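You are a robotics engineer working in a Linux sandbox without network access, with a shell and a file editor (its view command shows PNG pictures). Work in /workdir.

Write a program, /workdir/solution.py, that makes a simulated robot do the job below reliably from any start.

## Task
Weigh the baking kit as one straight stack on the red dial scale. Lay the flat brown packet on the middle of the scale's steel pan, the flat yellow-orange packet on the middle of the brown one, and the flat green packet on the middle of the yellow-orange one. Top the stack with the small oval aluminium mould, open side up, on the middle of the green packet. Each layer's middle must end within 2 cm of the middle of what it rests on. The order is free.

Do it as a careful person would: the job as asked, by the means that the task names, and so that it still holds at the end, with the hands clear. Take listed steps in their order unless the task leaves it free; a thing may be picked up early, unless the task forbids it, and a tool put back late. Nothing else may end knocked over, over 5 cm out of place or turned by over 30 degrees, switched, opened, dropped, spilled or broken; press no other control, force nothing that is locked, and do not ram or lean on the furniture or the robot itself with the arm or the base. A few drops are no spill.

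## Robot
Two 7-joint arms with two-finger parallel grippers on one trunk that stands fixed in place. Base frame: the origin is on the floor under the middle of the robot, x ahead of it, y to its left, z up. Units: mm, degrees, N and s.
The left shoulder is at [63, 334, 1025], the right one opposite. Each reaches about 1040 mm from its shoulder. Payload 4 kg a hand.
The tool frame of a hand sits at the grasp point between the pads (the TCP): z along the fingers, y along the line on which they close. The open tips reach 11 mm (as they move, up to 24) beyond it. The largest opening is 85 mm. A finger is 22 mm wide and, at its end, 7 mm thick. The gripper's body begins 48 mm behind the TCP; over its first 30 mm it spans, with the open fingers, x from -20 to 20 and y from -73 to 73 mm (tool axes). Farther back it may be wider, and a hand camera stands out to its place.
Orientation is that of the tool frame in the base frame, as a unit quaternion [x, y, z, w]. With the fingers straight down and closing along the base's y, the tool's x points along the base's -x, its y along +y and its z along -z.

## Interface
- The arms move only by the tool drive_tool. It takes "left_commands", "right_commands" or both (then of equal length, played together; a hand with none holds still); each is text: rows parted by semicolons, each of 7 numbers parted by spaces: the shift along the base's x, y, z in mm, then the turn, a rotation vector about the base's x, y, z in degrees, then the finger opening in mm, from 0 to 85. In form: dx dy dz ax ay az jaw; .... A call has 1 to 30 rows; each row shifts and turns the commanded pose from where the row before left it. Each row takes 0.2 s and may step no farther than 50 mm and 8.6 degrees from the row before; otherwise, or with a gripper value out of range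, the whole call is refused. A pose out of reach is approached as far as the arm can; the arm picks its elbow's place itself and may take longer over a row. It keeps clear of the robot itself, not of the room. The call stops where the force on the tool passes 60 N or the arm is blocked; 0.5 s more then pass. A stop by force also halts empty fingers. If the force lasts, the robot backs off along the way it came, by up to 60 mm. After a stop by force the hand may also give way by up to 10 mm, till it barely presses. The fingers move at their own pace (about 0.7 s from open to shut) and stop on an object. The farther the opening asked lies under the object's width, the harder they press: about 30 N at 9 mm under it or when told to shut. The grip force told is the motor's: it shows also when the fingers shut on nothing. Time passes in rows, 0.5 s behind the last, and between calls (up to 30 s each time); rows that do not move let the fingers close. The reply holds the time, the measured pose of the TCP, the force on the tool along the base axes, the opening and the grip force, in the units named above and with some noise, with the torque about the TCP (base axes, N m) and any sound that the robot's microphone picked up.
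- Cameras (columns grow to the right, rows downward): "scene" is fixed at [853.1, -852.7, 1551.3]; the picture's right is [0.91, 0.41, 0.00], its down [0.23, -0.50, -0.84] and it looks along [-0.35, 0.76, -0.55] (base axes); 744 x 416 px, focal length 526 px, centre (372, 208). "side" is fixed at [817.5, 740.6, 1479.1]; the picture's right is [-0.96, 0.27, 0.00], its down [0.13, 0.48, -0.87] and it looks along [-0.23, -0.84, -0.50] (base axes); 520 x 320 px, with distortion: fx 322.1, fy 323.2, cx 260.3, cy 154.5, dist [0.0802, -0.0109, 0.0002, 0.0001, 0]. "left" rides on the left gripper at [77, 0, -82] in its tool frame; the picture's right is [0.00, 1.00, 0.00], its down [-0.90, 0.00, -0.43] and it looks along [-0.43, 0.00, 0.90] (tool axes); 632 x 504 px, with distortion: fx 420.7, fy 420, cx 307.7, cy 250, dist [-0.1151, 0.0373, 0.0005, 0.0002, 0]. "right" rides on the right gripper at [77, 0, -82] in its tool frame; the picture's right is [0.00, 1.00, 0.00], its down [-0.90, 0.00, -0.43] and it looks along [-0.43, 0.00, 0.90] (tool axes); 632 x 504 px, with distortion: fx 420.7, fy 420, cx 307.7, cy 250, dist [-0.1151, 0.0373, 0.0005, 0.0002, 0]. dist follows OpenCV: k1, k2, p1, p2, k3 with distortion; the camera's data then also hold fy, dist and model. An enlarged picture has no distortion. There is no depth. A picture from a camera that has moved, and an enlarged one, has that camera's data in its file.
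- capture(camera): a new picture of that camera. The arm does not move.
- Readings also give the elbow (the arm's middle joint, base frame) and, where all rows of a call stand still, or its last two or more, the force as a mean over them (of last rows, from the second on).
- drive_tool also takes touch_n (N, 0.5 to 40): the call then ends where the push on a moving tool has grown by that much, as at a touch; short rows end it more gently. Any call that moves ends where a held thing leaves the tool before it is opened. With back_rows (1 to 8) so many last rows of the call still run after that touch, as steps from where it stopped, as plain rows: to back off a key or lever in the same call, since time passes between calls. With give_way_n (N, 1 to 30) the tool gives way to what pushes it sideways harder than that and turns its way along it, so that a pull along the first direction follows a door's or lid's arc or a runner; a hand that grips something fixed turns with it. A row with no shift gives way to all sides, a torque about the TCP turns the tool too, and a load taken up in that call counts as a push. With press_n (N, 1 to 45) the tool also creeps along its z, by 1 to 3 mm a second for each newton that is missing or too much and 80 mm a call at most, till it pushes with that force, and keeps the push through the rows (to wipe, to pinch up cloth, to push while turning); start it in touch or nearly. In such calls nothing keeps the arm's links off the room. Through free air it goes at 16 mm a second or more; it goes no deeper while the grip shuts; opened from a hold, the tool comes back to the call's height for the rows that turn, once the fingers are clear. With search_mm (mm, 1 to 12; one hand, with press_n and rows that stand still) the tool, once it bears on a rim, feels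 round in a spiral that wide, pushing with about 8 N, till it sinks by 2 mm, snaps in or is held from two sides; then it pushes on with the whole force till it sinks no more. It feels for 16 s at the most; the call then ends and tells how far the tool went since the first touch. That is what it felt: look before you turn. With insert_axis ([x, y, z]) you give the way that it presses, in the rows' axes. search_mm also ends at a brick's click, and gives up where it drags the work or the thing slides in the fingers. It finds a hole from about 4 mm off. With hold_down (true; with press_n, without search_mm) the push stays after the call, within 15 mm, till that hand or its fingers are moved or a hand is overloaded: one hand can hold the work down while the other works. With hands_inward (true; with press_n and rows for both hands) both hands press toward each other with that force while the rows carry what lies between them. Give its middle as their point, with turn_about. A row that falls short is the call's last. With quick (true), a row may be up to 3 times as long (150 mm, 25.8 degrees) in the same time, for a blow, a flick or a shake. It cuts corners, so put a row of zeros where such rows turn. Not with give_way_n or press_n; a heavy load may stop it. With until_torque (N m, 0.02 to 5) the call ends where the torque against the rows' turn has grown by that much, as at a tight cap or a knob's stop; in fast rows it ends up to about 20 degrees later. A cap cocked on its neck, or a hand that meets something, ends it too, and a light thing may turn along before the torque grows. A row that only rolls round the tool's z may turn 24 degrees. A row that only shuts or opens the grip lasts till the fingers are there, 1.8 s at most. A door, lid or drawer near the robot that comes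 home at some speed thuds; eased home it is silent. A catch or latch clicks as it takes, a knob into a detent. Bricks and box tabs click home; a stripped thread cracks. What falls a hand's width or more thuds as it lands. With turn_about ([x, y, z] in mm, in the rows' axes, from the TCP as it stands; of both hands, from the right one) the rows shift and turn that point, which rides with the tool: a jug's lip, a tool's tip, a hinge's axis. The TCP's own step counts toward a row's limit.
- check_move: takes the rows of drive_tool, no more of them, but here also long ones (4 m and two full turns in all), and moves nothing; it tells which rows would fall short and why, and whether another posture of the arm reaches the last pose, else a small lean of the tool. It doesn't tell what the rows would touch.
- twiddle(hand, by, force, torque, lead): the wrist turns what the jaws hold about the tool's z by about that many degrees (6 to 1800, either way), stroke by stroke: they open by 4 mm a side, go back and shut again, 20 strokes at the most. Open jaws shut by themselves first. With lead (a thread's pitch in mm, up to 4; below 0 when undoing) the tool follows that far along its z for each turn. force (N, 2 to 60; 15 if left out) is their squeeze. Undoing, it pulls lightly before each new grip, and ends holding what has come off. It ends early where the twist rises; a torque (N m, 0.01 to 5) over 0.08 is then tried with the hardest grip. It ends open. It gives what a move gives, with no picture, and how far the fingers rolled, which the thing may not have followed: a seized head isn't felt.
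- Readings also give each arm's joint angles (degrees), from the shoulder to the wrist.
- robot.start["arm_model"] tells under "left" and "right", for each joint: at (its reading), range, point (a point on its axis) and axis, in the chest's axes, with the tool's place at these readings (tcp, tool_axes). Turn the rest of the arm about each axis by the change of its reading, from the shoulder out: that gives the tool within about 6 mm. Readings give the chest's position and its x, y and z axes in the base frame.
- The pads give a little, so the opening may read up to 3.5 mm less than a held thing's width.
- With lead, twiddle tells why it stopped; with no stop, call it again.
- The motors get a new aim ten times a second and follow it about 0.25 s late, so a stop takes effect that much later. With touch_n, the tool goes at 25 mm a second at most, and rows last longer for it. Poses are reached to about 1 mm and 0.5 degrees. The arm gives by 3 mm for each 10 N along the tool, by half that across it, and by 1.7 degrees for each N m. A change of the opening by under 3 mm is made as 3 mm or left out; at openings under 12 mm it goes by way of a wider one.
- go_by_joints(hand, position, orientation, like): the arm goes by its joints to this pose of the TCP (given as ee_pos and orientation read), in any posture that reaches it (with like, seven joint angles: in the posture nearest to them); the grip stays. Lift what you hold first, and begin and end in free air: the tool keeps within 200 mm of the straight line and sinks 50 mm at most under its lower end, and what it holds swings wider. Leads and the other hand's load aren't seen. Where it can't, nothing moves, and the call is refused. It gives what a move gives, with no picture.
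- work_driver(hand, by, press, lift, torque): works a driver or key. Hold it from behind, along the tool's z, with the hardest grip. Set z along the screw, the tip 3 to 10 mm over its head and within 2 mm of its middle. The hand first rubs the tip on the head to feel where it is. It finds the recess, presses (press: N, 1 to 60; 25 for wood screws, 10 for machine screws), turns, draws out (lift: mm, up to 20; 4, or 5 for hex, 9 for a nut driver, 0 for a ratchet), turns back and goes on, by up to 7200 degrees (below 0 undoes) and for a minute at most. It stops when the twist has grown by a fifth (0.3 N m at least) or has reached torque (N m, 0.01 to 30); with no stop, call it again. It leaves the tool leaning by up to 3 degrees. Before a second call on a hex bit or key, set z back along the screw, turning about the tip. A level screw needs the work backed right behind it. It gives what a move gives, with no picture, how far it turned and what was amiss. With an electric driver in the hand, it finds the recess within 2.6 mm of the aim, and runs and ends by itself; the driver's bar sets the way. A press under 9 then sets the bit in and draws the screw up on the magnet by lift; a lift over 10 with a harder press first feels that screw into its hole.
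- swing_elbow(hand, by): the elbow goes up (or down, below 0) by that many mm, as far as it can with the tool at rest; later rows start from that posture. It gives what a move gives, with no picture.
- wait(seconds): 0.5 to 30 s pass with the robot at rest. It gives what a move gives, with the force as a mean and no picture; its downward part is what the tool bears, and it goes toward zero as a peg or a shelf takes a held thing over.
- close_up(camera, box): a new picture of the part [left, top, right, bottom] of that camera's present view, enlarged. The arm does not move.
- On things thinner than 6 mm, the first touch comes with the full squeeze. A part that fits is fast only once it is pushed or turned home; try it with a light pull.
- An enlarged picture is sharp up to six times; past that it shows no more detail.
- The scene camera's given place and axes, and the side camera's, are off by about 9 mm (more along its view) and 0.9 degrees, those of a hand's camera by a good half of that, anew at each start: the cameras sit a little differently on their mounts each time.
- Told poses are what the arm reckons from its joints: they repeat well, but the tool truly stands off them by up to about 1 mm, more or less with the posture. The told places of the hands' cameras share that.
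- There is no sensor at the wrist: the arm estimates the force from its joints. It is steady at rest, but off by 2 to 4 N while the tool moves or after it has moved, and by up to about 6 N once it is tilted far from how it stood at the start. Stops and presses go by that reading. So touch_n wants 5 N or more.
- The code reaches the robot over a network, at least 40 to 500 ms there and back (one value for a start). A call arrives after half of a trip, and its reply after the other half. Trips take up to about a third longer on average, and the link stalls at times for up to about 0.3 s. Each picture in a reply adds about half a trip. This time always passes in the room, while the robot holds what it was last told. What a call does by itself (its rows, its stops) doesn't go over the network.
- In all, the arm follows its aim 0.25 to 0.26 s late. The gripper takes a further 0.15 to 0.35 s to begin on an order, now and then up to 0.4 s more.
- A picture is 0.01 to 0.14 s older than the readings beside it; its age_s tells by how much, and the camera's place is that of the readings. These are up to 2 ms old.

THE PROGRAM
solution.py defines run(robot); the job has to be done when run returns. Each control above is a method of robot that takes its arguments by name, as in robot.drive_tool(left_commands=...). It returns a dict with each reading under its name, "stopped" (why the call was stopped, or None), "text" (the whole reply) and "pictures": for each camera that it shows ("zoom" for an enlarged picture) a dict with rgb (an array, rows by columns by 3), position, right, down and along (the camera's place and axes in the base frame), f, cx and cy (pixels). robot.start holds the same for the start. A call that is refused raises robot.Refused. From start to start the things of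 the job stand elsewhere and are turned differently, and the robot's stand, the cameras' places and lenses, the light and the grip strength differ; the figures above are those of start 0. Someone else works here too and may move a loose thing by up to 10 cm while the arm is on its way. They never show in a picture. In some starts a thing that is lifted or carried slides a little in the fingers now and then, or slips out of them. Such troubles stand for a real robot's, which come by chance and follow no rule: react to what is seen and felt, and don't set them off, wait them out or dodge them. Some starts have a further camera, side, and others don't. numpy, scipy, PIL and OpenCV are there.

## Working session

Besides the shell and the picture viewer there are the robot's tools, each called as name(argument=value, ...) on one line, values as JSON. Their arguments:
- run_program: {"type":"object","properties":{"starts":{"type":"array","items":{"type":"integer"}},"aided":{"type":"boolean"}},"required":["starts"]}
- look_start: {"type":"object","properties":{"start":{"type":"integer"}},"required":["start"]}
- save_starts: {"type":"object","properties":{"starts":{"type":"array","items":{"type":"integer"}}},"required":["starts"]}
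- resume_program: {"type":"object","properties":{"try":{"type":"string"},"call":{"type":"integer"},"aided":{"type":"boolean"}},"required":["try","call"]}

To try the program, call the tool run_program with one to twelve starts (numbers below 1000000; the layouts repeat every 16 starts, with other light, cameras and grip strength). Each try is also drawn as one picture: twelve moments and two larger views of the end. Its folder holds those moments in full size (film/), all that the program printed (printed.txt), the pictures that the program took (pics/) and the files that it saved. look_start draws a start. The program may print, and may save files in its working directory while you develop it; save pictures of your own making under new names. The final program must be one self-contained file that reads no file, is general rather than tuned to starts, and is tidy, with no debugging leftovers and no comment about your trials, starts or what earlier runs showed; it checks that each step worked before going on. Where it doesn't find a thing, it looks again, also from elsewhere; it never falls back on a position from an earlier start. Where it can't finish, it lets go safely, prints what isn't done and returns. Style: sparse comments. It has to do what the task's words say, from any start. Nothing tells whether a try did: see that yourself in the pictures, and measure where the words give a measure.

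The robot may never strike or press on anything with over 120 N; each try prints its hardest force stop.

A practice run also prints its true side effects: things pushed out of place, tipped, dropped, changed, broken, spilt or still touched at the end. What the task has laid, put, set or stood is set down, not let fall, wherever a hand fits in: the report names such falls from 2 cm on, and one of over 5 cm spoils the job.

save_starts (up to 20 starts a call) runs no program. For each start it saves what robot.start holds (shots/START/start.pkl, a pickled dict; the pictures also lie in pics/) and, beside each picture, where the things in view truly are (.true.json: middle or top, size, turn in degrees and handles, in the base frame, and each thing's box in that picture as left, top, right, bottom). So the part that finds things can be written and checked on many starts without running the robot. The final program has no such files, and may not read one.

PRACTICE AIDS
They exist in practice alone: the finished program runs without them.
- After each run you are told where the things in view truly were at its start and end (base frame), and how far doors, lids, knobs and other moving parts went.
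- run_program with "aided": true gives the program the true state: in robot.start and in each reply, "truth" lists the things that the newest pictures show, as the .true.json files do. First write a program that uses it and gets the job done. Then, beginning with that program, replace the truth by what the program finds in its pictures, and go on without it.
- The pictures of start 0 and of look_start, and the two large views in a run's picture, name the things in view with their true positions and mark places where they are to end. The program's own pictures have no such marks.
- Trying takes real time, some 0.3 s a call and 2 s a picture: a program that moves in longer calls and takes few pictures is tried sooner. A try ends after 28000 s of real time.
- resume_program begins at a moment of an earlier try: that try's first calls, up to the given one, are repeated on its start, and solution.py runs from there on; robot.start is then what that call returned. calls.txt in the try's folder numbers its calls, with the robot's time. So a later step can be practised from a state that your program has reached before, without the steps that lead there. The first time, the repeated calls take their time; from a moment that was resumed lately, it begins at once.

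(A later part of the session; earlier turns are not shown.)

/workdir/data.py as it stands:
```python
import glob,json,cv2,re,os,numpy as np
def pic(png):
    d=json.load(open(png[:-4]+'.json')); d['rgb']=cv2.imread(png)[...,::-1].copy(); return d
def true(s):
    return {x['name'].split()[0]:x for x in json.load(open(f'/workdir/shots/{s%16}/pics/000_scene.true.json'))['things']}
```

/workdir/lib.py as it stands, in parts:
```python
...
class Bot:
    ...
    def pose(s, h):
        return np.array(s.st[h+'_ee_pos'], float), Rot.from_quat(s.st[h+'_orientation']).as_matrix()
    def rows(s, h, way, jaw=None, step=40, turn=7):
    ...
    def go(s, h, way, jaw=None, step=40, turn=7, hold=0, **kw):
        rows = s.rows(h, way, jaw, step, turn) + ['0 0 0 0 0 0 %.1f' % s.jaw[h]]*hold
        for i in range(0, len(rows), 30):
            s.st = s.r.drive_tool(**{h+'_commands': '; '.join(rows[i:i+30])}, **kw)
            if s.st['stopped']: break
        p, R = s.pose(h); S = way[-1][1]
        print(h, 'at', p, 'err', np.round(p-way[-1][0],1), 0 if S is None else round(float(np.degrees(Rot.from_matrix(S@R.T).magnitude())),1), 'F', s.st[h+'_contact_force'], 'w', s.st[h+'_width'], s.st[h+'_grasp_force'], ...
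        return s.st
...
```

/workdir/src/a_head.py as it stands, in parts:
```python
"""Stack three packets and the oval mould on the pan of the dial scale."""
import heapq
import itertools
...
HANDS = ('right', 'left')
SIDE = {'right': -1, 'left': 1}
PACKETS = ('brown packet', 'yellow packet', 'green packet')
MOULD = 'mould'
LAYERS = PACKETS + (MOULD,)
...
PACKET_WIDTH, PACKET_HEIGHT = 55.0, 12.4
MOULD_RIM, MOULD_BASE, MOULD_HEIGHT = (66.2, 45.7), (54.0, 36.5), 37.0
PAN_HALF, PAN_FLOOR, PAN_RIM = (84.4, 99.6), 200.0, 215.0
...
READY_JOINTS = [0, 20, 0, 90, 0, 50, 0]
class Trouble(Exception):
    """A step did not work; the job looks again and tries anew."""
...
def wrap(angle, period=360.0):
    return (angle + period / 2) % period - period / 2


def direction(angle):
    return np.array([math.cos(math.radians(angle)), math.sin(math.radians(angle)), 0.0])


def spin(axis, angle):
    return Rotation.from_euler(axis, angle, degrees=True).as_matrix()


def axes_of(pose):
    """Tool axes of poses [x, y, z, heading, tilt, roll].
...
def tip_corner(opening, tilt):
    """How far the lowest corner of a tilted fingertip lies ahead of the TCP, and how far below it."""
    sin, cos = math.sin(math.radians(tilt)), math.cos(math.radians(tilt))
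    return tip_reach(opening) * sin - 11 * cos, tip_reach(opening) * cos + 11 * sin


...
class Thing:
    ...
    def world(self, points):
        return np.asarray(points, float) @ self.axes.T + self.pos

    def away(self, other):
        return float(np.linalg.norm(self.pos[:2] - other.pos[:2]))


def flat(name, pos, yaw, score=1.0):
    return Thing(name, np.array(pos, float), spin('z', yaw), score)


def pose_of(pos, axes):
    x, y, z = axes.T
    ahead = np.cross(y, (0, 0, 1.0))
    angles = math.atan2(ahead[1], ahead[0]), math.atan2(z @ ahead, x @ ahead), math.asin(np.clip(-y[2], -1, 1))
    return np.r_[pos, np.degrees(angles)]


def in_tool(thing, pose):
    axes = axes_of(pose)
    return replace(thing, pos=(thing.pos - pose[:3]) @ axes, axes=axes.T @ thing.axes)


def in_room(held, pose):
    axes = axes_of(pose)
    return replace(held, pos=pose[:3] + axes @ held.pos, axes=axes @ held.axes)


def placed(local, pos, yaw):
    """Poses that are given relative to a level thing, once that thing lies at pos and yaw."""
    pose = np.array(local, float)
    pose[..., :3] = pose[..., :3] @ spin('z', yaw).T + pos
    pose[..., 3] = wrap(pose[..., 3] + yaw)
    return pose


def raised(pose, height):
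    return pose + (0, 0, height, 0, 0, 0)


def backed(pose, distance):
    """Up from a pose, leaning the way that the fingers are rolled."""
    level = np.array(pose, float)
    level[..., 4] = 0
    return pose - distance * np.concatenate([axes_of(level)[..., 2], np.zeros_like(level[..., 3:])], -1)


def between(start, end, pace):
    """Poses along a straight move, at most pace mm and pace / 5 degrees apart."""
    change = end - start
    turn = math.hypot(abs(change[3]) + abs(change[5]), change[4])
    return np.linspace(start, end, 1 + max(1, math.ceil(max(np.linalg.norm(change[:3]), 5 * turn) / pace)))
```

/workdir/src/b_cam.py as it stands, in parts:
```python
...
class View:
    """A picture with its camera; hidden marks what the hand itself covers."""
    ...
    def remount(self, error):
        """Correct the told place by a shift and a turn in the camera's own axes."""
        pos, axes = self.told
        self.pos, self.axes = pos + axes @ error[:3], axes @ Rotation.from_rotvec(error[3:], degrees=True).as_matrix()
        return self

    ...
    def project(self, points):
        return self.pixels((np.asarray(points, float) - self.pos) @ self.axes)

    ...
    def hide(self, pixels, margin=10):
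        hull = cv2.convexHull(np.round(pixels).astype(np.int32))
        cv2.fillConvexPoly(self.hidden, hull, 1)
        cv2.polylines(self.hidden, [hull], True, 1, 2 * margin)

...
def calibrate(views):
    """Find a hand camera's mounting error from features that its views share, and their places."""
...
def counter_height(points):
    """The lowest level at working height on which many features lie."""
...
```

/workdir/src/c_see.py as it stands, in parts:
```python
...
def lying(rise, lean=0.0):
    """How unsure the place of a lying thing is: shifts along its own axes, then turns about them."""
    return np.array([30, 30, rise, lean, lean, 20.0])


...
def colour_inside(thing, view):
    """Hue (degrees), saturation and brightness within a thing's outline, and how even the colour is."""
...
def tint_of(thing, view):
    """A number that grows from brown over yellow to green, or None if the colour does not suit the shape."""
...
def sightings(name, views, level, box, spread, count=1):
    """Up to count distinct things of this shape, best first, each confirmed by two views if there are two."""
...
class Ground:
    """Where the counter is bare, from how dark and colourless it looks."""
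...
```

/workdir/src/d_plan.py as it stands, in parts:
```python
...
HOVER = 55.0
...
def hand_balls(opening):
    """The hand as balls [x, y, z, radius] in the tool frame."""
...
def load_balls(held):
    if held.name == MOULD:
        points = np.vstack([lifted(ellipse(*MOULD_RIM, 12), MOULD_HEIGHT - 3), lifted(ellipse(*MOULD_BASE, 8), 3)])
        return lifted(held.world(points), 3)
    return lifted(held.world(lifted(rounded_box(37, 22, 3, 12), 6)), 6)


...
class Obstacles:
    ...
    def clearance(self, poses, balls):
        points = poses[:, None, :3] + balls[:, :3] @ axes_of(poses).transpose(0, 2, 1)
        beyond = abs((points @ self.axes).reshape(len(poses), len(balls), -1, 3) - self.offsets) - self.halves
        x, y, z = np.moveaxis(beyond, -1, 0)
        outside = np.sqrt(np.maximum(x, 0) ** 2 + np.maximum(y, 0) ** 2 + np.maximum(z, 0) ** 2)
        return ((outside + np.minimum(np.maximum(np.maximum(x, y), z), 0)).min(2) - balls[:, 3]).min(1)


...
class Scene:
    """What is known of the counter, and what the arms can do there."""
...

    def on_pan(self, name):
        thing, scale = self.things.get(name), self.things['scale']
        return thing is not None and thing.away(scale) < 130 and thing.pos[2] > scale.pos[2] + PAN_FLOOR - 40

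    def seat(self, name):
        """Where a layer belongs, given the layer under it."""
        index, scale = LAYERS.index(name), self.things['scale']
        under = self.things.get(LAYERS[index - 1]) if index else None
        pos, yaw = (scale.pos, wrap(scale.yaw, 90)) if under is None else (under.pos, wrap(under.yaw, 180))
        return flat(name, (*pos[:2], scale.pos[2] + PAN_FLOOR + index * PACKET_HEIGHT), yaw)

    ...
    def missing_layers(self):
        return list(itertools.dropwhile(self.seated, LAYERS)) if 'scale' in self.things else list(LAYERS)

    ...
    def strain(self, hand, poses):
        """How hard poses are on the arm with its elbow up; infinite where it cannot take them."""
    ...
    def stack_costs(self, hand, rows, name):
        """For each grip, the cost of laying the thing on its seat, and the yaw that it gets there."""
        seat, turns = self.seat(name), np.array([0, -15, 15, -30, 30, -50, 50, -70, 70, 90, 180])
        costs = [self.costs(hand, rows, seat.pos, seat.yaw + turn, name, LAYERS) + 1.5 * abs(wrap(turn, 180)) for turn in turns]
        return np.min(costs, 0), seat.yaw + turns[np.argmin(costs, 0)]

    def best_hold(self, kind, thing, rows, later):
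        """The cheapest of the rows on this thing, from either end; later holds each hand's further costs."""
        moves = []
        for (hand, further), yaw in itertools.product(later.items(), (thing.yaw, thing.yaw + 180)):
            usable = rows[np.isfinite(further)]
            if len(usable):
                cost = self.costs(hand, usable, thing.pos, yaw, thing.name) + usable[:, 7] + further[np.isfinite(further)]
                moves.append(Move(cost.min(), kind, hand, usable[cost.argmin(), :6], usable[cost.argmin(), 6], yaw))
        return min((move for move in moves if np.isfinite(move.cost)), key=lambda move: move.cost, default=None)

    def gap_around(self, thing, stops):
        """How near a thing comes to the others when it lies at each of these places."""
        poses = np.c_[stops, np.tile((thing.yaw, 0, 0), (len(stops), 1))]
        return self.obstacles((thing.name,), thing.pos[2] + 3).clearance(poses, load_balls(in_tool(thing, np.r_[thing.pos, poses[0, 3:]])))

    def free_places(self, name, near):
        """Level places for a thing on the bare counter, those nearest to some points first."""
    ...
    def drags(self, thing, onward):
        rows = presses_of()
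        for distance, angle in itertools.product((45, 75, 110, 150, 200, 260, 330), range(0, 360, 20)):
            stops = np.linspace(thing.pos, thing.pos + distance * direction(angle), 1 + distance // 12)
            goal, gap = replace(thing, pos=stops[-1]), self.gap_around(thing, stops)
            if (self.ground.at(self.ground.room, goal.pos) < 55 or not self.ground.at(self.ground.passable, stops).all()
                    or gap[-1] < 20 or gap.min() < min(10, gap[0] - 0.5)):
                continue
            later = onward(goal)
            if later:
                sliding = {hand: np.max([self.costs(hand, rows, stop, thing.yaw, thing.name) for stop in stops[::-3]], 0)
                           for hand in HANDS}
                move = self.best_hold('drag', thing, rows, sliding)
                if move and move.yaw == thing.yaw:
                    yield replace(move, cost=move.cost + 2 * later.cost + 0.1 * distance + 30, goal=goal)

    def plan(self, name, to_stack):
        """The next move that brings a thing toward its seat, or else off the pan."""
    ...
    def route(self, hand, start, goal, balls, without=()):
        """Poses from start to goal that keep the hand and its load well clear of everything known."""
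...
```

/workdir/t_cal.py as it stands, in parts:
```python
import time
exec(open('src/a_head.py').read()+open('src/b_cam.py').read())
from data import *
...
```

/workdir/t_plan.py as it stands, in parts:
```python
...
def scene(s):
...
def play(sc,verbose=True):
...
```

```bash
cd /workdir && python3 - <<'E'
s=open('src/d_plan.py').read()
s=s.replace('def best_hold(self, kind, thing, rows, later):','def best_hold(self, kind, thing, rows, later, ends=(0, 180)):')
s=s.replace('itertools.product(later.items(), (thing.yaw, thing.yaw + 180))','itertools.product(later.items(), thing.yaw + np.array(ends))')
s=s.replace('''self.best_hold('drag', thing, rows, sliding)
                if move and move.yaw == thing.yaw:''','''self.best_hold('drag', thing, rows, sliding, ends=(0,))
                if move:''')
open('src/d_plan.py','w').write(s)
E
time python3 t_plan.py 4 5 6 7 8 9 10 11 12 13 14 15 | sed 's/ [0-9.]*s |/ |/g; s/ w74//g; s/ w36//g; s/stack //g'
cat > t_plan2.py <<'E'
from t_plan import *
import collections
rng=np.random.default_rng(int(sys.argv[1])); bad=0; n=0; worst=0; K=collections.Counter()
for it in range(int(sys.argv[2])):
    s=it%16; sc=scene(s)
    for name in LAYERS:
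        for _ in range(50):
            t=sc.things[name]; d=rng.uniform(0,100)*direction(rng.uniform(0,360))
            c=flat(name,t.pos+d,t.yaw+rng.uniform(-1,1)*(90 if name!=MOULD else 30))
            if sc.gap_around(c,c.pos[None])[0]>(4 if name!=MOULD else 18) and (name==MOULD or sc.ground.at(sc.ground.passable,c.world([(40,25,0),(-40,25,0),(40,-25,0),(-40,-25,0)])).all()):
                sc.things[name]=c; break
    T0={k:(v.pos[:2].round().tolist(),round(v.yaw)) for k,v in sc.things.items()}
    t0=time.time()
    try:
        o=play(sc)
        for x in o: K[tuple(x.split()[1:3])]+=1
        if sum('stack' in x for x in o)<4: print('LOOP',s,T0,o)
    except Trouble as e: bad+=1; print(s,'TROUBLE',e,T0)
    worst=max(worst,time.time()-t0)
print(bad,worst,K)
E
time python3 t_plan2.py 1 48
```

```text
4 bro r c1 h90 t42 r1,2 | yel r c1 h90 t42 r2,2 | gre drag l c64 h15 t42 w26 ->[639.  79.] y90 r1,0 | gre r c1 h90 t42 r2,2 | mou shift l c93 h0 t20 ->[762.  28.] y0 r2,2 | mou r c2 h0 t48 r2,2 0.1s
5 bro r c1 h90 t42 r1,2 | yel r c1 h90 t42 r2,2 | gre drag r c41 h-30 t15 w26 ->[652. -67.] y90 r2,0 | gre r c1 h90 t42 r1,2 | mou r c41 h0 t42 w26 r2,2 0.0s
6 bro drag r c49 h-60 t42 w26 ->[ 646. -136.] y90 r1,0 | bro r c1 h90 t42 r3,2 | yel r c1 h90 t42 r2,2 | gre drag r c52 h0 t30 w26 ->[630.  15.] y90 r2,0 | gre r c1 h90 t42 r1,2 | mou r c41 h0 t42 w26 r2,2 0.1s
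7 bro r c1 h90 t42 r1,2 | yel r c1 h90 t42 r2,2 | gre drag r c52 h0 t30 w26 ->[654.  13.] y90 r2,0 | gre r c1 h90 t42 r1,2 | mou shift l c93 h0 t20 ->[762.  28.] y0 r1,2 | mou r c2 h0 t48 r2,2 0.1s
8 bro r c1 h-90 t42 r1,2 | yel drag r c45 h45 t30 w26 ->[ 646. -111.] y90 r2,0 | yel r c1 h90 t42 r1,2 | gre drag r c59 h-30 t42 w26 ->[651. -56.] y90 r2,0 | gre r c1 h90 t42 r2,2 | mou r c58 h0 t42 w26 r1,1 0.1s
9 bro r c1 h90 t42 r1,2 | yel r c1 h90 t42 r2,2 | gre r c20 h90 t42 r3,3 | mou shift l c92 h0 t20 ->[762. 124.] y0 r1,3 | mou r c2 h0 t42 r2,2 0.1s
10 bro drag r c51 h30 t30 w26 ->[ 702. -232.] y90 r1,0 | bro r c2 h90 t50 r1,2 | yel r c2 h90 t50 r2,2 | gre drag l c47 h-75 t15 w26 ->[623. 215.] y90 r1,0 | gre r c3 h90 t50 r2,2 | mou shift l c99 h0 t20 ->[762. 156.] y45 r2,2 | mou l c9 h45 t48 r1,2 0.1s
11 bro drag r c47 h-15 t15 w26 ->[ 644. -376.] y90 r2,0 | bro r c1 h90 t42 r1,2 | yel r c1 h90 t42 r2,2 | gre r c1 h90 t42 r2,2 | mou shift l c93 h0 t20 ->[730.  28.] y0 r1,3 | mou r c2 h0 t48 r2,2 0.1s
12 bro r c24 h90 t35 r1,3 | yel r c1 h90 t42 r2,2 | gre drag r c49 h-60 t42 w26 ->[ 645. -142.] y90 r2,0 | gre r c1 h90 t42 r3,2 | mou r c65 h0 t42 w26 r1,1 0.1s
13 bro r c1 h-90 t42 r1,2 | yel r c1 h90 t42 r2,2 | gre drag r c56 h0 t30 w26 ->[627. -28.] y90 r2,0 | gre r c1 h90 t42 r1,2 | mou r c41 h0 t42 w26 r2,2 0.1s
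14 bro r c1 h-90 t42 r1,2 | yel r c1 h90 t42 r2,2 | gre r c1 h90 t42 r2,2 | mou shift l c93 h0 t20 ->[730. -36.] y0 r1,2 | mou r c2 h0 t48 r2,2 0.1s
15 bro r c20 h90 t42 w65 r1,2 | yel r c1 h90 t42 r2,2 | gre r c3 h90 t42 r2,2 | mou shift l c92 h0 t20 ->[762.  -4.] y0 r1,2 | mou r c2 h0 t42 r2,2 0.1s
0 2.5063767433166504 Counter({('stack', 'r'): 188, ('shift', 'l'): 40, ('drag', 'r'): 17, ('drag', 'l'): 6, ('stack', 'l'): 4})
real	0m18.496s
user	0m18.550s
sys	0m0.094s

real	0m54.751s
user	0m54.397s
sys	0m0.215s
```

```bash
cd /workdir && cat > src/e_job.py <<'E'


# ---------------------------------------------------------------- the arms

class Arms:
    """Moves, grips and pictures of the two hands."""

    def __init__(self, robot):
        self.robot, self.state = robot, robot.start
        self.jaw = dict.fromkeys(HANDS, 85.0)
        self.mount = dict.fromkeys(HANDS, np.zeros(6))

    def pose(self, hand):
        return pose_of(self.state[hand + '_ee_pos'], Rotation.from_quat(self.state[hand + '_orientation']).as_matrix())

    def width(self, hand):
        return self.state[hand + '_width']

    def look(self, hand):
        picture = self.robot.capture(camera=hand)['pictures'][hand]
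        return View(picture, hand, self.width(hand)).remount(self.mount[hand])

    def commands(self, hand, rows):
        return {hand + '_commands': '; '.join(' '.join(f'{v:.3f}' for v in (*row, self.jaw[hand])) for row in rows)}

    def drive(self, hand, poses, pace, **options):
        """Go through poses in straight lines; return why the arm stopped, if it did."""
        rows = []
        for start, end in itertools.pairwise([self.pose(hand), *poses]):
            path = between(start, end, pace)
            axes = Rotation.from_matrix(axes_of(path))
            rows += [*np.c_[np.diff(path[:, :3], axis=0), (axes[1:] * axes[:-1].inv()).as_rotvec(degrees=True)], np.zeros(6)]
        for first in range(0, len(rows) - 1, 30):
            commands = self.commands(hand, rows[:-1][first:first + 30])
            if pace > 20 and 'fall short' in self.robot.check_move(**commands)['text']:
                return 'out of reach'
            self.state = self.robot.drive_tool(**commands, **options)
            if self.state['stopped']:
                return self.state['stopped']
        return None

    def move(self, hand, poses, pace):
        stopped = self.drive(hand, poses, pace)
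        miss = abs(self.pose(hand) - poses[-1])
        if stopped or miss[:3].max() > 5 or miss[3:].max() > 4:
            raise Trouble(f'the {hand} hand did not get there ({stopped})')

    def swing(self, hand, pose):
        quaternion = Rotation.from_matrix(axes_of(pose)).as_quat()
        self.state = self.robot.go_by_joints(hand=hand, position=pose[:3].tolist(), orientation=quaternion.tolist(),
                                             like=READY_JOINTS)

    def set_jaw(self, hand, opening):
        self.jaw[hand] = opening
        self.state = self.robot.drive_tool(**self.commands(hand, np.zeros((1, 6))))

    def feel_down(self, hand, pose, beyond):
        """Sink toward pose, and some way beyond, until a touch; return the height over pose, or None without one."""
        last = np.inf
        for _ in range(4):
            if not self.drive(hand, [backed(pose, -beyond)], 3, touch_n=5.5):
                return None
            height = self.pose(hand)[2] - pose[2]
            if height < 3 or last - height < 2:
                break
            last = height
        return height


# ---------------------------------------------------------------- the job

PARK = (470, 500, 1270, 0, 40)
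OVERVIEWS = [(470, 500, 1270, -35, 45), (560, 330, 1280, 0, 50), (540, 60, 1240, 40, 55), (640, 150, 1270, -30, 25)]
WORK_AREA = ((400, 1020), (-750, 750))
IN_FINGERS = np.array([15, 3, 6, 3, 12, 5.0])
GREEN_TINT = 82.0


def for_hand(hand, pose):
    return np.r_[pose, 0.0] * (1, SIDE[hand], 1, SIDE[hand], 1, 1)


def around(thing, distance):
    return [(v - distance, v + distance) for v in thing.pos[:2]]


class Job:
    def __init__(self, robot):
        self.arms, self.scene = Arms(robot), Scene(robot.start['chest position'])
        self.things = self.scene.things
        self.hand, self.held, self.release = HANDS[0], None, None
        self.doubtful = set()
        self.yellow_tint = 57.0

    # -- getting about

    def balls(self):
        hand = hand_balls(max(self.arms.jaw[self.hand], self.arms.width(self.hand)))
        return np.vstack([hand, load_balls(self.held)]) if self.held else hand

    def travel(self, hand, pose):
        if hand != self.hand:
            self.park()
            self.hand = hand
        start, path = self.arms.pose(hand), [pose]
        if abs(pose - start).max() < 2:
            return
        if self.scene.ground:
            path = self.scene.route(hand, start, pose, self.balls(), [self.held.name] if self.held else [])
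        self.arms.move(hand, path, 26 if self.held else 40)

    def park(self):
        self.travel(self.hand, for_hand(self.hand, PARK))

    def lookouts(self, hand, point):
        """Poses from which the hand's camera sees a point from different sides."""
        toward = point - self.scene.shoulder[hand]
        bearing, obstacles = math.degrees(math.atan2(toward[1], toward[0])), self.scene.obstacles()
        poses = []
        for heading in bearing + np.array([0, 45, -45]):
            options = np.array([np.r_[point - back * direction(heading) + (0, 0, up), heading, tilt, 0] for back, up, tilt
                                in ((60, 190, 32), (130, 170, 45), (60, 300, 32), (220, 200, 55), (200, 340, 50))])
            poses += list(options[(self.scene.strain(hand, options) < 20) & (obstacles.clearance(options, hand_balls(85)) > 40)][:1])
        return poses

    # -- finding things

    def name_of(self, thing):
        if thing.name not in PACKETS:
            return thing.name
        return PACKETS[int(thing.tint > self.yellow_tint) + int(thing.tint > GREEN_TINT)]

    def note(self, name, thing):
        """Keep a sighting, set level on the counter or the stack if that is where it rests."""
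        scale, level = self.things.get('scale'), self.scene.level
        heights = [level] + [level + PAN_FLOOR + k * PACKET_HEIGHT for k in range(4)]
        height = min(heights, key=lambda z: abs(z - thing.pos[2]))
        if name not in LAYERS or (abs(height - thing.pos[2]) < 7 and thing.lean < 6):
            thing = flat(name, (*thing.pos[:2], height), thing.yaw, thing.score)
        if name == 'scale' and scale and scale.away(thing) > 6:
            turn = spin('z', wrap(thing.yaw - scale.yaw, 180))
            for layer in [self.things[layer] for layer in LAYERS if self.scene.on_pan(layer)]:
                layer.pos, layer.axes = thing.pos + turn @ (layer.pos - scale.pos), turn @ layer.axes
        self.things[name] = replace(thing, name=name)
        self.doubtful.discard(name)

    def candidates(self, name, views, box):
        """Things of this shape that lie on the counter, in the basket or on the pan."""
        level, count = self.scene.level, 4 if name in PACKETS else 1
        if name not in LAYERS:
            return sightings(name, views, level, box, lying(1))
        found = sightings(name, views, level + 8, box, lying(10, 3), count)
        found += sightings(name, views, level + PAN_FLOOR + 18, around(self.things['scale'], 90), lying(14, 5), count)
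        return sorted(found, key=lambda thing: -round(thing.score, 1))

    def relocate(self, name, view):
        """Measure a thing anew in a view, also if it has moved; tell whether it was there."""
        known = self.things[name]
        thing = fit(known, [view], lying(2, 2) if name in LAYERS else lying(1), 8)
        tint = tint_of(thing, view)
        if thing.score < 1.1 * SHAPES[name].needed or tint is None or (name in PACKETS and abs(tint - self.tints[name]) > 40):
            found = [t for t in self.candidates(name, [view], around(known, 170)) if self.name_of(t) == name]
            if not found:
                self.doubtful.add(name)
                return False
            thing = found[0]
        self.note(name, thing)
        return True

    def overview(self, points=()):
        views = []
        for hand in sorted(HANDS, key=lambda hand: hand != self.hand):
            for pose in [for_hand(hand, pose) for pose in OVERVIEWS] + [p for point in points for p in self.lookouts(hand, point)]:
                self.travel(hand, pose)
                views.append(self.arms.look(hand))
        return views

    def first_survey(self):
        """Look over the counter with both hands, and learn from the views how their cameras sit."""
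        start = self.arms.robot.start['pictures']
        for hand in HANDS[::-1]:
            self.arms.swing(hand, for_hand(hand, OVERVIEWS[0]))
        views, points = self.overview(), []
        views += [View(start[hand], hand) for hand in HANDS if hand in start]
        for hand in HANDS:
            self.arms.mount[hand], seen = calibrate([view for view in views if view.camera == hand])
            points.append(seen)
        views = [view.remount(self.arms.mount[view.camera]) for view in views]
        level = counter_height(np.vstack(points))
        scales = sightings('scale', views, level, WORK_AREA, lying(12)) if level else []
        if not scales:
            raise Trouble('the scale is not to be seen')
        packets = sightings(PACKETS[0], views, level, WORK_AREA, lying(12), 3)
        self.scene.level = float(np.median([level] + [thing.pos[2] for thing in scales + packets]))
        warm = [packet.tint for packet in packets if packet.tint < GREEN_TINT]
        if len(warm) == 2 and abs(warm[0] - warm[1]) > 6:
            self.yellow_tint = sum(warm) / 2
        self.tints = dict(zip(PACKETS, (self.yellow_tint - 8, self.yellow_tint + 8, 120)))
        self.note('scale', scales[0])
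        self.take_stock(views, packets)

    def take_stock(self, views, packets):
        for thing in packets[::-1] + self.candidates(MOULD, views, WORK_AREA)[:1] + self.candidates('basket', views, WORK_AREA):
            self.note(self.name_of(thing), thing)
        self.scene.ground = Ground(views, self.scene.level, [packet for packet in packets if packet.pos[2] < self.scene.level + 7])

    def find_again(self, name):
        """Look for a thing near where it was, and then all over the counter."""
        known, scale = self.things.get(name), self.things['scale']
        if known:
            middle = known.world(SHAPES[name].loop.mean(0))
            for pose in self.lookouts(self.hand, middle):
                self.travel(self.hand, pose)
                if self.relocate(name, self.arms.look(self.hand)):
                    return
        views = self.overview([middle] if known else [scale.pos + (0, y, 0) for y in (-170, 170)])
        for thing in self.candidates('scale', views, WORK_AREA):
            self.note('scale', thing)
        self.take_stock(views, self.candidates(PACKETS[0], views, WORK_AREA))
        if name in self.doubtful or name not in self.things:
            raise Trouble(f'the {name} is not to be seen')

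    # -- handling

    def holds(self, name):
        low, high = (3, 15) if name == MOULD else (PACKET_WIDTH - 3.5, PACKET_WIDTH + 3.5)
        return low < self.arms.width(self.hand) < high

    def check_hold(self):
        """See how the thing lies in the fingers now; return the view with that thing masked."""
        view, pose = self.arms.look(self.hand), self.arms.pose(self.hand)
        expected = in_room(self.held, pose)
        guesses = [replace(expected, pos=expected.world((slide, 0, 0)), axes=expected.axes @ spin('y', pitch))
                   for slide, pitch in itertools.product((0, -12, 12), (0, -14, 14))]
        thing = max((fit(guess, [view], IN_FINGERS, 7) for guess in guesses), key=lambda t: round(t.score, 1))
        if not self.holds(thing.name) or thing.score < 0.5:
            raise Trouble(f'the {thing.name} is not in the fingers as it was')
        self.held = in_tool(thing, pose)
        view.hide(view.project(thing.world(SHAPES[thing.name].loop)))
        return view

    def grasp(self, move, thing):
        hand, scene = move.hand, self.scene
        pose = placed(move.local, thing.pos, move.yaw)
        on_counter = thing.name in PACKETS and thing.pos[2] < scene.level + 3
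        lift = tip_corner(PACKET_WIDTH, pose[4])[1] - tip_corner(move.opening, pose[4])[1] + 1.2 if on_counter else 0
        self.arms.move(hand, [backed(pose, 35)], 12)
        height = self.arms.feel_down(hand, raised(pose, -lift), 8 if on_counter else 0)
        if height is not None:
            if height > 6:
                scene.failed.append(pose)
                raise Trouble(f'something is in the way at the {thing.name}')
            pose = raised(pose, height + (0 if on_counter else 2))
            self.arms.move(hand, [pose], 5)
            if on_counter:
                scene.set_level(scene.level + height)
        self.arms.set_jaw(hand, 0 if thing.name == MOULD else PACKET_WIDTH - 6)
        if not self.holds(thing.name):
            self.arms.set_jaw(hand, move.opening)
            raise Trouble(f'the fingers missed the {thing.name}')
        self.held, self.release = in_tool(flat(thing.name, self.things[thing.name].pos, move.yaw), pose), move.opening
        self.arms.move(hand, [raised(pose, HOVER)], 10)
        self.check_hold()

    def laying_pose(self, goal):
        """The pose that lays the held thing on goal (None for its seat), as level as the arm can."""
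        name, level = self.held.name, pose_of(np.zeros(3), self.held.axes.T)
        rows = []
        for change in range(-36, 37, 6):
            pose = level + (0, 0, 0, 0, change, 0)
            pose[:3] = -axes_of(pose) @ self.held.pos + (0, 0, 40 * abs(math.sin(math.radians(change))))
            rows.append((*pose, self.release, 4 * abs(change)))
        rows = np.array(rows)
        if goal:
            costs, yaws = self.scene.costs(self.hand, rows, goal.pos, goal.yaw, name), np.full(len(rows), goal.yaw)
        else:
            goal, (costs, yaws) = self.scene.seat(name), self.scene.stack_costs(self.hand, rows, name)
        best = np.argmin(costs + rows[:, 7])
        return placed(rows[best, :6], goal.pos, yaws[best]) if np.isfinite(costs[best]) else None

    def lay(self, goal):
        hand, name = self.hand, self.held.name
        for height in (HOVER - 15, 14, 14):
            pose = self.laying_pose(goal)
            if pose is None:
                raise Trouble(f'the {name} cannot be laid there as it is held')
            if height > 20:
                self.travel(hand, raised(pose, height))
            elif abs(raised(pose, height) - self.arms.pose(hand)).max() > 3:
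                self.arms.move(hand, [raised(pose, height)], 8)
            else:
                break
            self.check_hold()
        pose = self.laying_pose(goal)
        height = self.arms.feel_down(hand, pose, 14, slanted=False)
        if height is None or not self.holds(name):
            raise Trouble(f'the {name} did not come to rest')
        self.let_go()
        self.relocate(name, self.arms.look(hand))

    def let_go(self):
        pose = self.arms.pose(self.hand)
        thing, self.held = in_room(self.held, pose), None
        self.note(thing.name, flat(thing.name, thing.pos, thing.yaw))
        self.doubtful.add(thing.name)
        self.arms.set_jaw(self.hand, self.release)
        self.arms.move(self.hand, [backed(pose, HOVER)], 10)

    def stack(self):
        """Carry the held thing to the scale, look at what it is to rest on, and lay it there."""
        name, pose = self.held.name, self.laying_pose(None)
        if pose is None:
            raise Trouble(f'the {name} cannot reach the stack as it is held')
        middle = self.scene.seat(name).pos
        self.travel(self.hand, np.r_[middle[:2] - 0.6 * (pose - middle[[0, 1, 2, 2, 2, 2]])[:2] - 145 * direction(pose[3])[:2],
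                                     raised(pose, 110)[2:]])
        view = self.check_hold()
        under = ['scale'] + list(LAYERS[:LAYERS.index(name)][-1:])
        if not all(self.relocate(other, view) for other in under) or self.scene.missing_layers()[0] != name:
            raise Trouble('the stack is not as it was left')
        self.lay(None)

    def put_aside(self):
        here = self.arms.pose(self.hand)[:3]
        for place in itertools.islice(self.scene.free_places(self.held.name, [here]), 400):
            for goal in (place, flat(place.name, place.pos, place.yaw + 180)):
                if self.laying_pose(goal) is not None:
                    return self.lay(goal)
        raise Trouble(f'there is no place for the {self.held.name}')

    def drag(self, move, thing):
        hand, pose = move.hand, placed(move.local, thing.pos, move.yaw)
        self.arms.move(hand, [raised(pose, 20)], 12)
        height = self.arms.feel_down(hand, pose, 7)
        if height is None or height > 6:
            self.scene.failed.append(pose)
            raise Trouble(f'the fingers did not land on the {thing.name}')
        end = self.arms.pose(hand) + np.r_[(move.goal.pos - thing.pos)[:2], np.zeros(4)]
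        self.arms.drive(hand, [self.arms.pose(hand), end], 8, press_n=7, insert_axis=[0, 0, -1])
        end = self.arms.pose(hand)
        self.things[thing.name] = replace(thing, pos=thing.pos + np.r_[(end - pose)[:2], 0])
        self.arms.move(hand, [raised(end, HOVER)], 12)
        self.relocate(thing.name, self.arms.look(hand))

    def advance(self, name, to_stack):
        """Bring a thing one move nearer to where it belongs."""
        move, before = self.scene.plan(name, to_stack), self.things[name]
        pose = placed(move.local, before.pos, move.yaw)
        self.arms.jaw[move.hand] = move.opening
        try:
            self.travel(move.hand, backed(pose, HOVER))
        except Trouble:
            self.scene.failed.append(pose)
            raise
        if abs(self.arms.width(move.hand) - move.opening) > 3:
            self.arms.set_jaw(move.hand, move.opening)
        if not self.relocate(name, self.arms.look(move.hand)):
            return
        thing = self.things[name]
        turn = wrap(thing.yaw - before.yaw, 180)
        if thing.away(before) > 8 or abs(turn) > 6:
            return
        move.yaw += turn
        self.doubtful.add(name)
        if move.kind == 'drag':
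            return self.drag(move, thing)
        self.grasp(move, thing)
        return self.stack() if move.kind == 'stack' else self.lay(move.goal)

    def withdraw(self):
        """After trouble: note a thing that has left the fingers, and get the hand into free air."""
        pose = self.arms.pose(self.hand)
        if self.held:
            self.arms.set_jaw(self.hand, self.arms.jaw[self.hand])
        if self.held and not self.holds(self.held.name):
            thing, self.held = in_room(self.held, pose), None
            over_pan = thing.away(self.things['scale']) < PAN_HALF[0] and thing.pos[2] > self.scene.level + PAN_FLOOR - 20
            self.things[thing.name] = flat(thing.name, (*thing.pos[:2], self.scene.level + PAN_FLOOR * over_pan), thing.yaw)
            self.doubtful.add(thing.name)
            self.arms.set_jaw(self.hand, self.release)
        if self.scene.ground and self.scene.obstacles([self.held.name] if self.held else []).clearance(pose[None], self.balls()) < 15:
            self.arms.drive(self.hand, [raised(pose, HOVER)], 10)

    def confirm(self):
        """Look at the finished stack from a little way off."""
        top = self.things[MOULD].world((0, 0, MOULD_HEIGHT))
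        for pose in self.lookouts(self.hand, top)[:1]:
            self.arms.jaw[self.hand] = 85.0
            self.travel(self.hand, pose)
        view = self.arms.look(self.hand)
        return self.relocate('scale', view) and self.relocate(MOULD, view) and not self.scene.missing_layers()

    def step(self):
        """Do the next thing that is needed; tell whether the job is done."""
        if not self.scene.ground:
            return self.first_survey()
        if self.held:
            return self.put_aside()
        todo = self.scene.missing_layers()
        unsure = [name for name in ('scale', *LAYERS) if name in self.doubtful or name not in self.things]
        if unsure:
            return self.find_again(unsure[0])
        if not todo:
            return self.confirm()
        in_the_way = [name for name in todo[1:] if self.scene.on_pan(name)]
        if in_the_way:
            return self.advance(max(in_the_way, key=lambda name: self.things[name].pos[2]), False)
        return self.advance(todo[0], True)

    def work(self):
        troubles = (Trouble, self.arms.robot.Refused)
        for _ in range(45):
            try:
                if self.step():
                    return True
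            except troubles as trouble:
                print(f'Trouble: {trouble}')
                with contextlib.suppress(*troubles):
                    self.withdraw()
        return False

    def finish(self):
        """Set down whatever is still held, and take the hands away."""
        with contextlib.suppress(Trouble, self.arms.robot.Refused):
            if self.held:
                self.arms.feel_down(self.hand, np.r_[self.arms.pose(self.hand)[:2], self.scene.level, self.arms.pose(self.hand)[3:]], 0, slanted=False)
                self.let_go()
            self.park()


def run(robot):
    job = Job(robot)
    done = job.work()
    job.finish()
    if done:
        print('Done: the packets and the mould are stacked on the scale.')
    else:
        print('Not done: ' + (', '.join(job.scene.missing_layers()) or 'the last check of the stack'))
E
python3 - <<'E'
s=open('src/e_job.py').read()
s=s.replace('''    def feel_down(self, hand, pose, beyond):
        """Sink toward pose, and some way beyond, until a touch; return the height over pose, or None without one."""
        last = np.inf
        for _ in range(4):
            if not self.drive(hand, [backed(pose, -beyond)], 3, touch_n=5.5):''','''    def feel_down(self, hand, pose, beyond):
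        """Sink toward pose, and some way below, until a touch; return the height over pose, or None without one."""
        last = np.inf
        for _ in range(4):
            if not self.drive(hand, [raised(pose, -beyond)], 3, touch_n=5.5):''').replace(', slanted=False','')
open('src/e_job.py','w').write(s)
s=open('src/a_head.py').read()
s=s.replace('import heapq','import contextlib\nimport heapq')
open('src/a_head.py','w').write(s)
s=open('src/d_plan.py').read()
s=s.replace('''    def on_pan(self, name):''','''    def set_level(self, level):
        for thing in self.things.values():
            thing.pos = thing.pos + (0, 0, level - self.level)
        self.level = level

    def on_pan(self, name):''')
open('src/d_plan.py','w').write(s)
E
cat > src/z_dev.py <<'E'


# ======== dev logging (not in the final program)
import time as _time, pickle as _pickle, traceback as _tb
_LOG = open('log.txt', 'w', buffering=1)
np.set_printoptions(precision=1, suppress=True, linewidth=200)
_TN = {'brown packet': 'cornstarch', 'yellow packet': 'muscovado', 'green packet': 'pandan', 'mould': 'llanera', 'scale': 'dial', 'basket': 'rattan'}
_truth = {}
_n = [0]
def _log(*a): print('[%d]' % _n[0], *a, file=_LOG)
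class _Spy:
    def __init__(s, r): s._r = r; s.start = r.start; s.Refused = r.Refused
    def __getattr__(s, k):
        f = getattr(s._r, k)
        def g(**kw):
            out = f(**kw); _n[0] += 1
            if 'truth' in out and k == 'capture':
                _truth.clear(); _truth.update({t['name'].split()[0]: t for t in out['truth']})
            if k == 'check_move':
                if 'every row' not in out['text']: _log('  check', out['text'][:300])
            elif k != 'capture':
                h = kw.get('hand') or ('left' if 'left_commands' in kw else 'right')
                p = pose_of(out[h + '_ee_pos'], Rotation.from_quat(out[h + '_orientation']).as_matrix())
                _log('  ', k[:5], h[0], p, 'w', out[h + '_width'], out[h + '_grasp_force'], 'F', out[h + '_contact_force'], 'q', np.round(out[h + '_joint angles']).astype(int).tolist(),
                     't', out['clock'], {a: b for a, b in kw.items() if a in ('touch_n', 'press_n')} or '', (out['stopped'] or '')[:200], [l for l in out['text'].split('\n') if 'sound' in l.lower() or 'heard' in l.lower()] or '')
            return out
        return g
def _vs(name, t):
    s = '%s %s yaw %.1f lean %.1f s%.2f' % (name, t.pos, t.yaw, t.lean, t.score)
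    T = _truth.get(_TN[name])
    if T and T.get('centre') and name in LAYERS:
        c = t.world((0, 0, 6 if name in PACKETS else 18.5))
        s += ' ERR %s yaw %.1f truetilt %s' % (c - T['centre'], wrap(t.yaw - (T.get('yaw') or 0) - (90 if name in PACKETS else 0), 180), T.get('tilt'))
    return s
def _wrap(cls, name, after=None, before=None):
    f = getattr(cls, name)
    def g(self, *a, **k):
        if before: before(self, *a)
        out = f(self, *a, **k)
        if after: after(self, out, *a)
        return out
    setattr(cls, name, g)
_wrap(Job, 'note', after=lambda s, o, n, t: _log('NOTE', _vs(n, t), 'tint %.0f' % t.tint))
def _rel(s, o, n, v):
    t = s.things[n]; _log('RELOC', n, o, 'tint', tint_of(t, v), np.round(colour_inside(t, v), 2).tolist())
_wrap(Job, 'relocate', after=_rel)
_wrap(Job, 'check_hold', after=lambda s, o: _log('HELD', _vs(s.held.name, in_room(s.held, s.arms.pose(s.hand))), 'local', s.held.pos))
_wrap(Scene, 'plan', after=lambda s, m, *a: _log('PLAN', a, m.kind, m.hand, 'c%.0f' % m.cost, m.local, m.opening, m.yaw, m.goal and (m.goal.pos, m.goal.yaw)))
_wrap(Scene, 'route', after=lambda s, o, *a: _log('ROUTE', o.round().tolist()))
_wrap(Arms, 'feel_down', after=lambda s, o, *a: _log('FEEL', o))
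for _m in ('find_again', 'put_aside', 'confirm', 'withdraw', 'stack', 'lay'):
    _wrap(Job, _m, before=lambda s, *a, _m=_m: _log('>>', _m, [x for x in a if isinstance(x, str)] or ''))
_wrap(Job, 'first_survey', after=lambda s, o: _log('SURVEY level', s.scene.level, 'divide', s.yellow_tint, {h: m.round(2).tolist() for h, m in s.arms.mount.items()}))
_init = Trouble.__init__
def _ti(s, *a): _log('TROUBLE', *a); _init(s, *a)
Trouble.__init__ = _ti
_run = run
def run(robot):
    try: _run(_Spy(robot))
    except Exception:
        _log(_tb.format_exc()); raise
E
cat > mk.sh <<'E'
#!/bin/sh
cd /workdir
if [ "$1" = final ]; then cat src/[a-e]_*.py > solution.py; else cat src/[a-e]_*.py src/z_dev.py > solution.py; fi
python3 -m py_compile solution.py
E
chmod +x mk.sh; ./mk.sh; python3 -m pyflakes solution.py 2>&1 | head
```

```text
python3.13: No module named pyflakes
```

run_program(starts=[32], aided=true)

```text
start 32: the program ran to its end; ended at 109 s after 136 calls; force stops 0; side effects: none; picture: runs/008_start32/film.png
truly, at the start (base frame, mm): cornstarch packet middle [514.0, -395.0, 886.0], turned 0.0 degrees; dial scale pan top [810.0, -250.0, 1080.0], turned -90.0 degrees; muscovado packet middle [652.0, -139.0, 886.0], turned 0.0 degrees; pandan packet middle [588.0, -32.0, 886.0], turned 0.0 degrees; llanera mould middle [801.0, 230.0, 916.0], turned 0.0 degrees
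truly, at the end (base frame, mm): cornstarch packet middle [514.0, -395.0, 886.0], turned 0.0 degrees; dial scale pan top [810.0, -250.0, 1080.0], turned -90.0 degrees; muscovado packet middle [652.0, -139.0, 886.0], turned 0.0 degrees; pandan packet middle [588.0, -32.0, 886.0], turned 0.0 degrees; llanera mould middle [801.0, 230.0, 916.0], turned 0.0 degrees; ribbed canister middle [736.0, 710.0, 1004.0], turned 0.0 degrees
he right hand did not get there (out of reach)
Trouble: the right hand did not get there (out of reach)
Trouble: the right hand did not get there (out of reach)
Trouble: the right hand did not get there (out of reach)
Trouble: the right hand did not get there (out of reach)
Trouble: the right hand did not get there (out of reach)
Trouble: the right hand did not get there (out of reach)
Trouble: the right hand did not get there (out of reach)
Trouble: the right hand did not get there (out of reach)
Trouble: the right hand did not get there (out of reach)
Trouble: the right hand did not get there (out of reach)
Trouble: the right hand did not get there (out of reach)
Trouble: the right hand did not get there (out of reach)
Trouble: the right hand did not get there (out of reach)
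Trouble: the right hand did not get there (out of reach)
Trouble: the right hand did not get there (out of reach)
Trouble: the right hand did not get there (out of reach)
Trouble: the right hand did not get there (out of reach)
Trouble: the right hand did not get there (out of reach)
Trouble: the right hand did not get there (out of reach)
Trouble: the right hand did not get there (out of reach)
Trouble: the right hand did not get there (out of reach)
Trouble: the right hand did not get there (out of reach)
Trouble: the right hand did not get there (out of reach)
Trouble: the right hand did not get there (out of reach)
Trouble: the right hand did not get there (out of reach)
Trouble: the right hand did not get there (out of reach)
Trouble: the right hand did not get there (out of reach)
Trouble: the right hand did not get there (out of reach)
Trouble: the right hand did not get there (out of reach)
Trouble: the right hand did not get there (out of reach)
Trouble: the right hand did not get there (out of reach)
Trouble: the right hand did not get there (out of reach)
Trouble: the right hand did not get there (out of reach)
Trouble: the right hand did not get there (out of reach)
Trouble: the right hand did not get there (out of reach)
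Trouble: the right hand did not get there (out of reach)
Trouble: the right hand did not get there (out of reach)
Trouble: the right hand did not get there (out of reach)
Trouble: the right hand did not get there (out of reach)
Trouble: the right hand did not get there (out of reach)
Trouble: the right hand did not get there (out of reach)
Trouble: the right hand did not get there (out of reach)
Not done: brown packet, yellow packet, green packet, mould
```

```bash
cd /workdir && head -24 runs/008_start32/log.txt | cut -c1-330
```

```text
[1]    go_by l [ 469.6  500.3 1270.   144.9 -135.    -0.1] w 85.2 0.0 F [0.3, 0.0, 0.7] q [75, -37, 74, 74, 7, 80, 44] t 5.8   
[2]    go_by r [ 470.2 -499.9 1269.6 -145.1 -134.9   -0.1] w 85.2 0.1 F [-0.7, 5.6, -1.6] q [75, -36, 74, 74, 6, 79, 44] t 12.3   
[3]   check right hand would fall short: row 5, 6, 7, 8, 21, 22, 23, 24, 25, 26, 27, 28, 29, 30 (row 5: joint 6 at its end (1 is at the shoulder); short by 0.0 mm and 3.0 degrees; another posture of the arm reaches the last pose)
[3] TROUBLE the right hand did not get there (out of reach)
[3] >> withdraw 
[4]    go_by l [ 469.8  500.  1270.1  144.9 -135.    -0.1] w 85.2 0.0 F [0.6, 0.6, 0.4] q [75, -37, 74, 74, 7, 80, 44] t 13.5   
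[5]    go_by r [ 469.9 -500.  1269.6 -145.1 -134.9   -0.1] w 85.2 0.1 F [-0.7, 5.5, -1.4] q [75, -36, 74, 74, 6, 79, 44] t 14.5   
[6]   check right hand would fall short: row 5, 6, 7, 8, 21, 22, 23, 24, 25, 26, 27, 28, 29, 30 (row 5: joint 6 at its end (1 is at the shoulder); short by 0.0 mm and 3.0 degrees; another posture of the arm reaches the last pose)
[6] TROUBLE the right hand did not get there (out of reach)
[6] >> withdraw 
[7]    go_by l [ 469.8  500.1 1270.1  144.9 -135.    -0.1] w 85.2 0.1 F [0.5, 0.8, 0.4] q [75, -37, 74, 74, 7, 80, 44] t 15.7   
[8]    go_by r [ 469.9 -500.  1269.6 -145.1 -134.9   -0.1] w 85.2 0.0 F [-0.9, 5.5, -1.4] q [75, -36, 74, 74, 6, 79, 44] t 16.6   
[9]   check right hand would fall short: row 5, 6, 7, 8, 21, 22, 23, 24, 25, 26, 27, 28, 29, 30 (row 5: joint 6 at its end (1 is at the shoulder); short by 0.0 mm and 3.0 degrees; another posture of the arm reaches the last pose)
[9] TROUBLE the right hand did not get there (out of reach)
[9] >> withdraw 
[10]    go_by l [ 469.8  500.1 1270.1  144.9 -135.    -0.1] w 85.2 0.1 F [0.6, 0.7, 0.4] q [75, -37, 74, 74, 7, 80, 44] t 17.9   
[11]    go_by r [ 469.9 -500.  1269.6 -145.1 -134.9   -0.1] w 85.2 0.0 F [-0.9, 5.6, -1.4] q [75, -36, 74, 74, 6, 79, 44] t 18.8   
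[12]   check right hand would fall short: row 5, 6, 7, 8, 21, 22, 23, 24, 25, 26, 27, 28, 29, 30 (row 5: joint 6 at its end (1 is at the shoulder); short by 0.0 mm and 3.0 degrees; another posture of the arm reaches the last pose)
[12] TROUBLE the right hand did not get there (out of reach)
[12] >> withdraw 
[13]    go_by l [ 469.8  500.  1270.1  144.9 -135.    -0.1] w 85.2 0.0 F [0.4, 0.7, 0.4] q [75, -37, 74, 74, 7, 80, 44] t 20.0   
[14]    go_by r [ 469.9 -500.  1269.6 -145.1 -134.9   -0.1] w 85.2 0.1 F [-1.0, 5.6, -1.5] q [75, -36, 74, 74, 6, 79, 44] t 21.0   
[15]   check right hand would fall short: row 5, 6, 7, 8, 21, 22, 23, 24, 25, 26, 27, 28, 29, 30 (row 5: joint 6 at its end (1 is at the shoulder); short by 0.0 mm and 3.0 degrees; another posture of the arm reaches the last pose)
[15] TROUBLE the right hand did not get there (out of reach)
```

```bash
cd /workdir && sed -i 's/ahead = np.cross(y, (0, 0, 1.0))/ahead = np.cross((0, 0, 1.0), y)/' src/a_head.py && cat >> src/z_dev.py <<'E'
import builtins as _b
_np = [0]
def print(*a, **k):
    if k.get('file') or not str(a[0]).startswith('Trouble') or _np[0] < 4: _b.print(*[str(x)[:130] if not k.get('file') else x for x in a], **k)
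    if not k.get('file'): _np[0] += 1
E
./mk.sh && python3 - <<'E'
exec(open('/workdir/src/a_head.py').read())
for p in ([1,2,3,30,40,10],[1,2,3,-100,20,-14]): print(pose_of(p[:3],axes_of(p)))
E
```

```text
[ 1.  2.  3. 30. 40. 10.]
[   1.    2.    3. -100.   20.  -14.]
```

run_program(starts=[32], aided=true)

```text
start 32: the program ran to its end; ended at 264 s after 148 calls; force stops 0; side effects: none; picture: runs/009_start32/film.png
truly, at the start (base frame, mm): cornstarch packet middle [514.0, -395.0, 886.0], turned 0.0 degrees; dial scale pan top [810.0, -250.0, 1080.0], turned -90.0 degrees; muscovado packet middle [652.0, -139.0, 886.0], turned 0.0 degrees; pandan packet middle [588.0, -32.0, 886.0], turned 0.0 degrees; llanera mould middle [801.0, 230.0, 916.0], turned 0.0 degrees
truly, at the end (base frame, mm): cornstarch packet middle [810.0, -251.0, 1086.0], turned 90.0 degrees; dial scale pan top [810.0, -250.0, 1079.0], turned -90.0 degrees; muscovado packet middle [812.0, -252.0, 1098.0], turned -90.0 degrees; pandan packet middle [814.0, -252.0, 1110.0], turned -90.0 degrees; llanera mould middle [817.0, -252.0, 1135.0], turned -4.0 degrees; ribbed canister middle [736.0, 710.0, 1004.0], turned 0.0 degrees
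truly, parts that move: scale pan slides from -3 (shut) to 24 (open) mm: -0 at the start, -0 to 4.3 on the way, 1.2 at the end
Trouble: the right hand did not get there (None)
Done: the packets and the mould are stacked on the scale.
```

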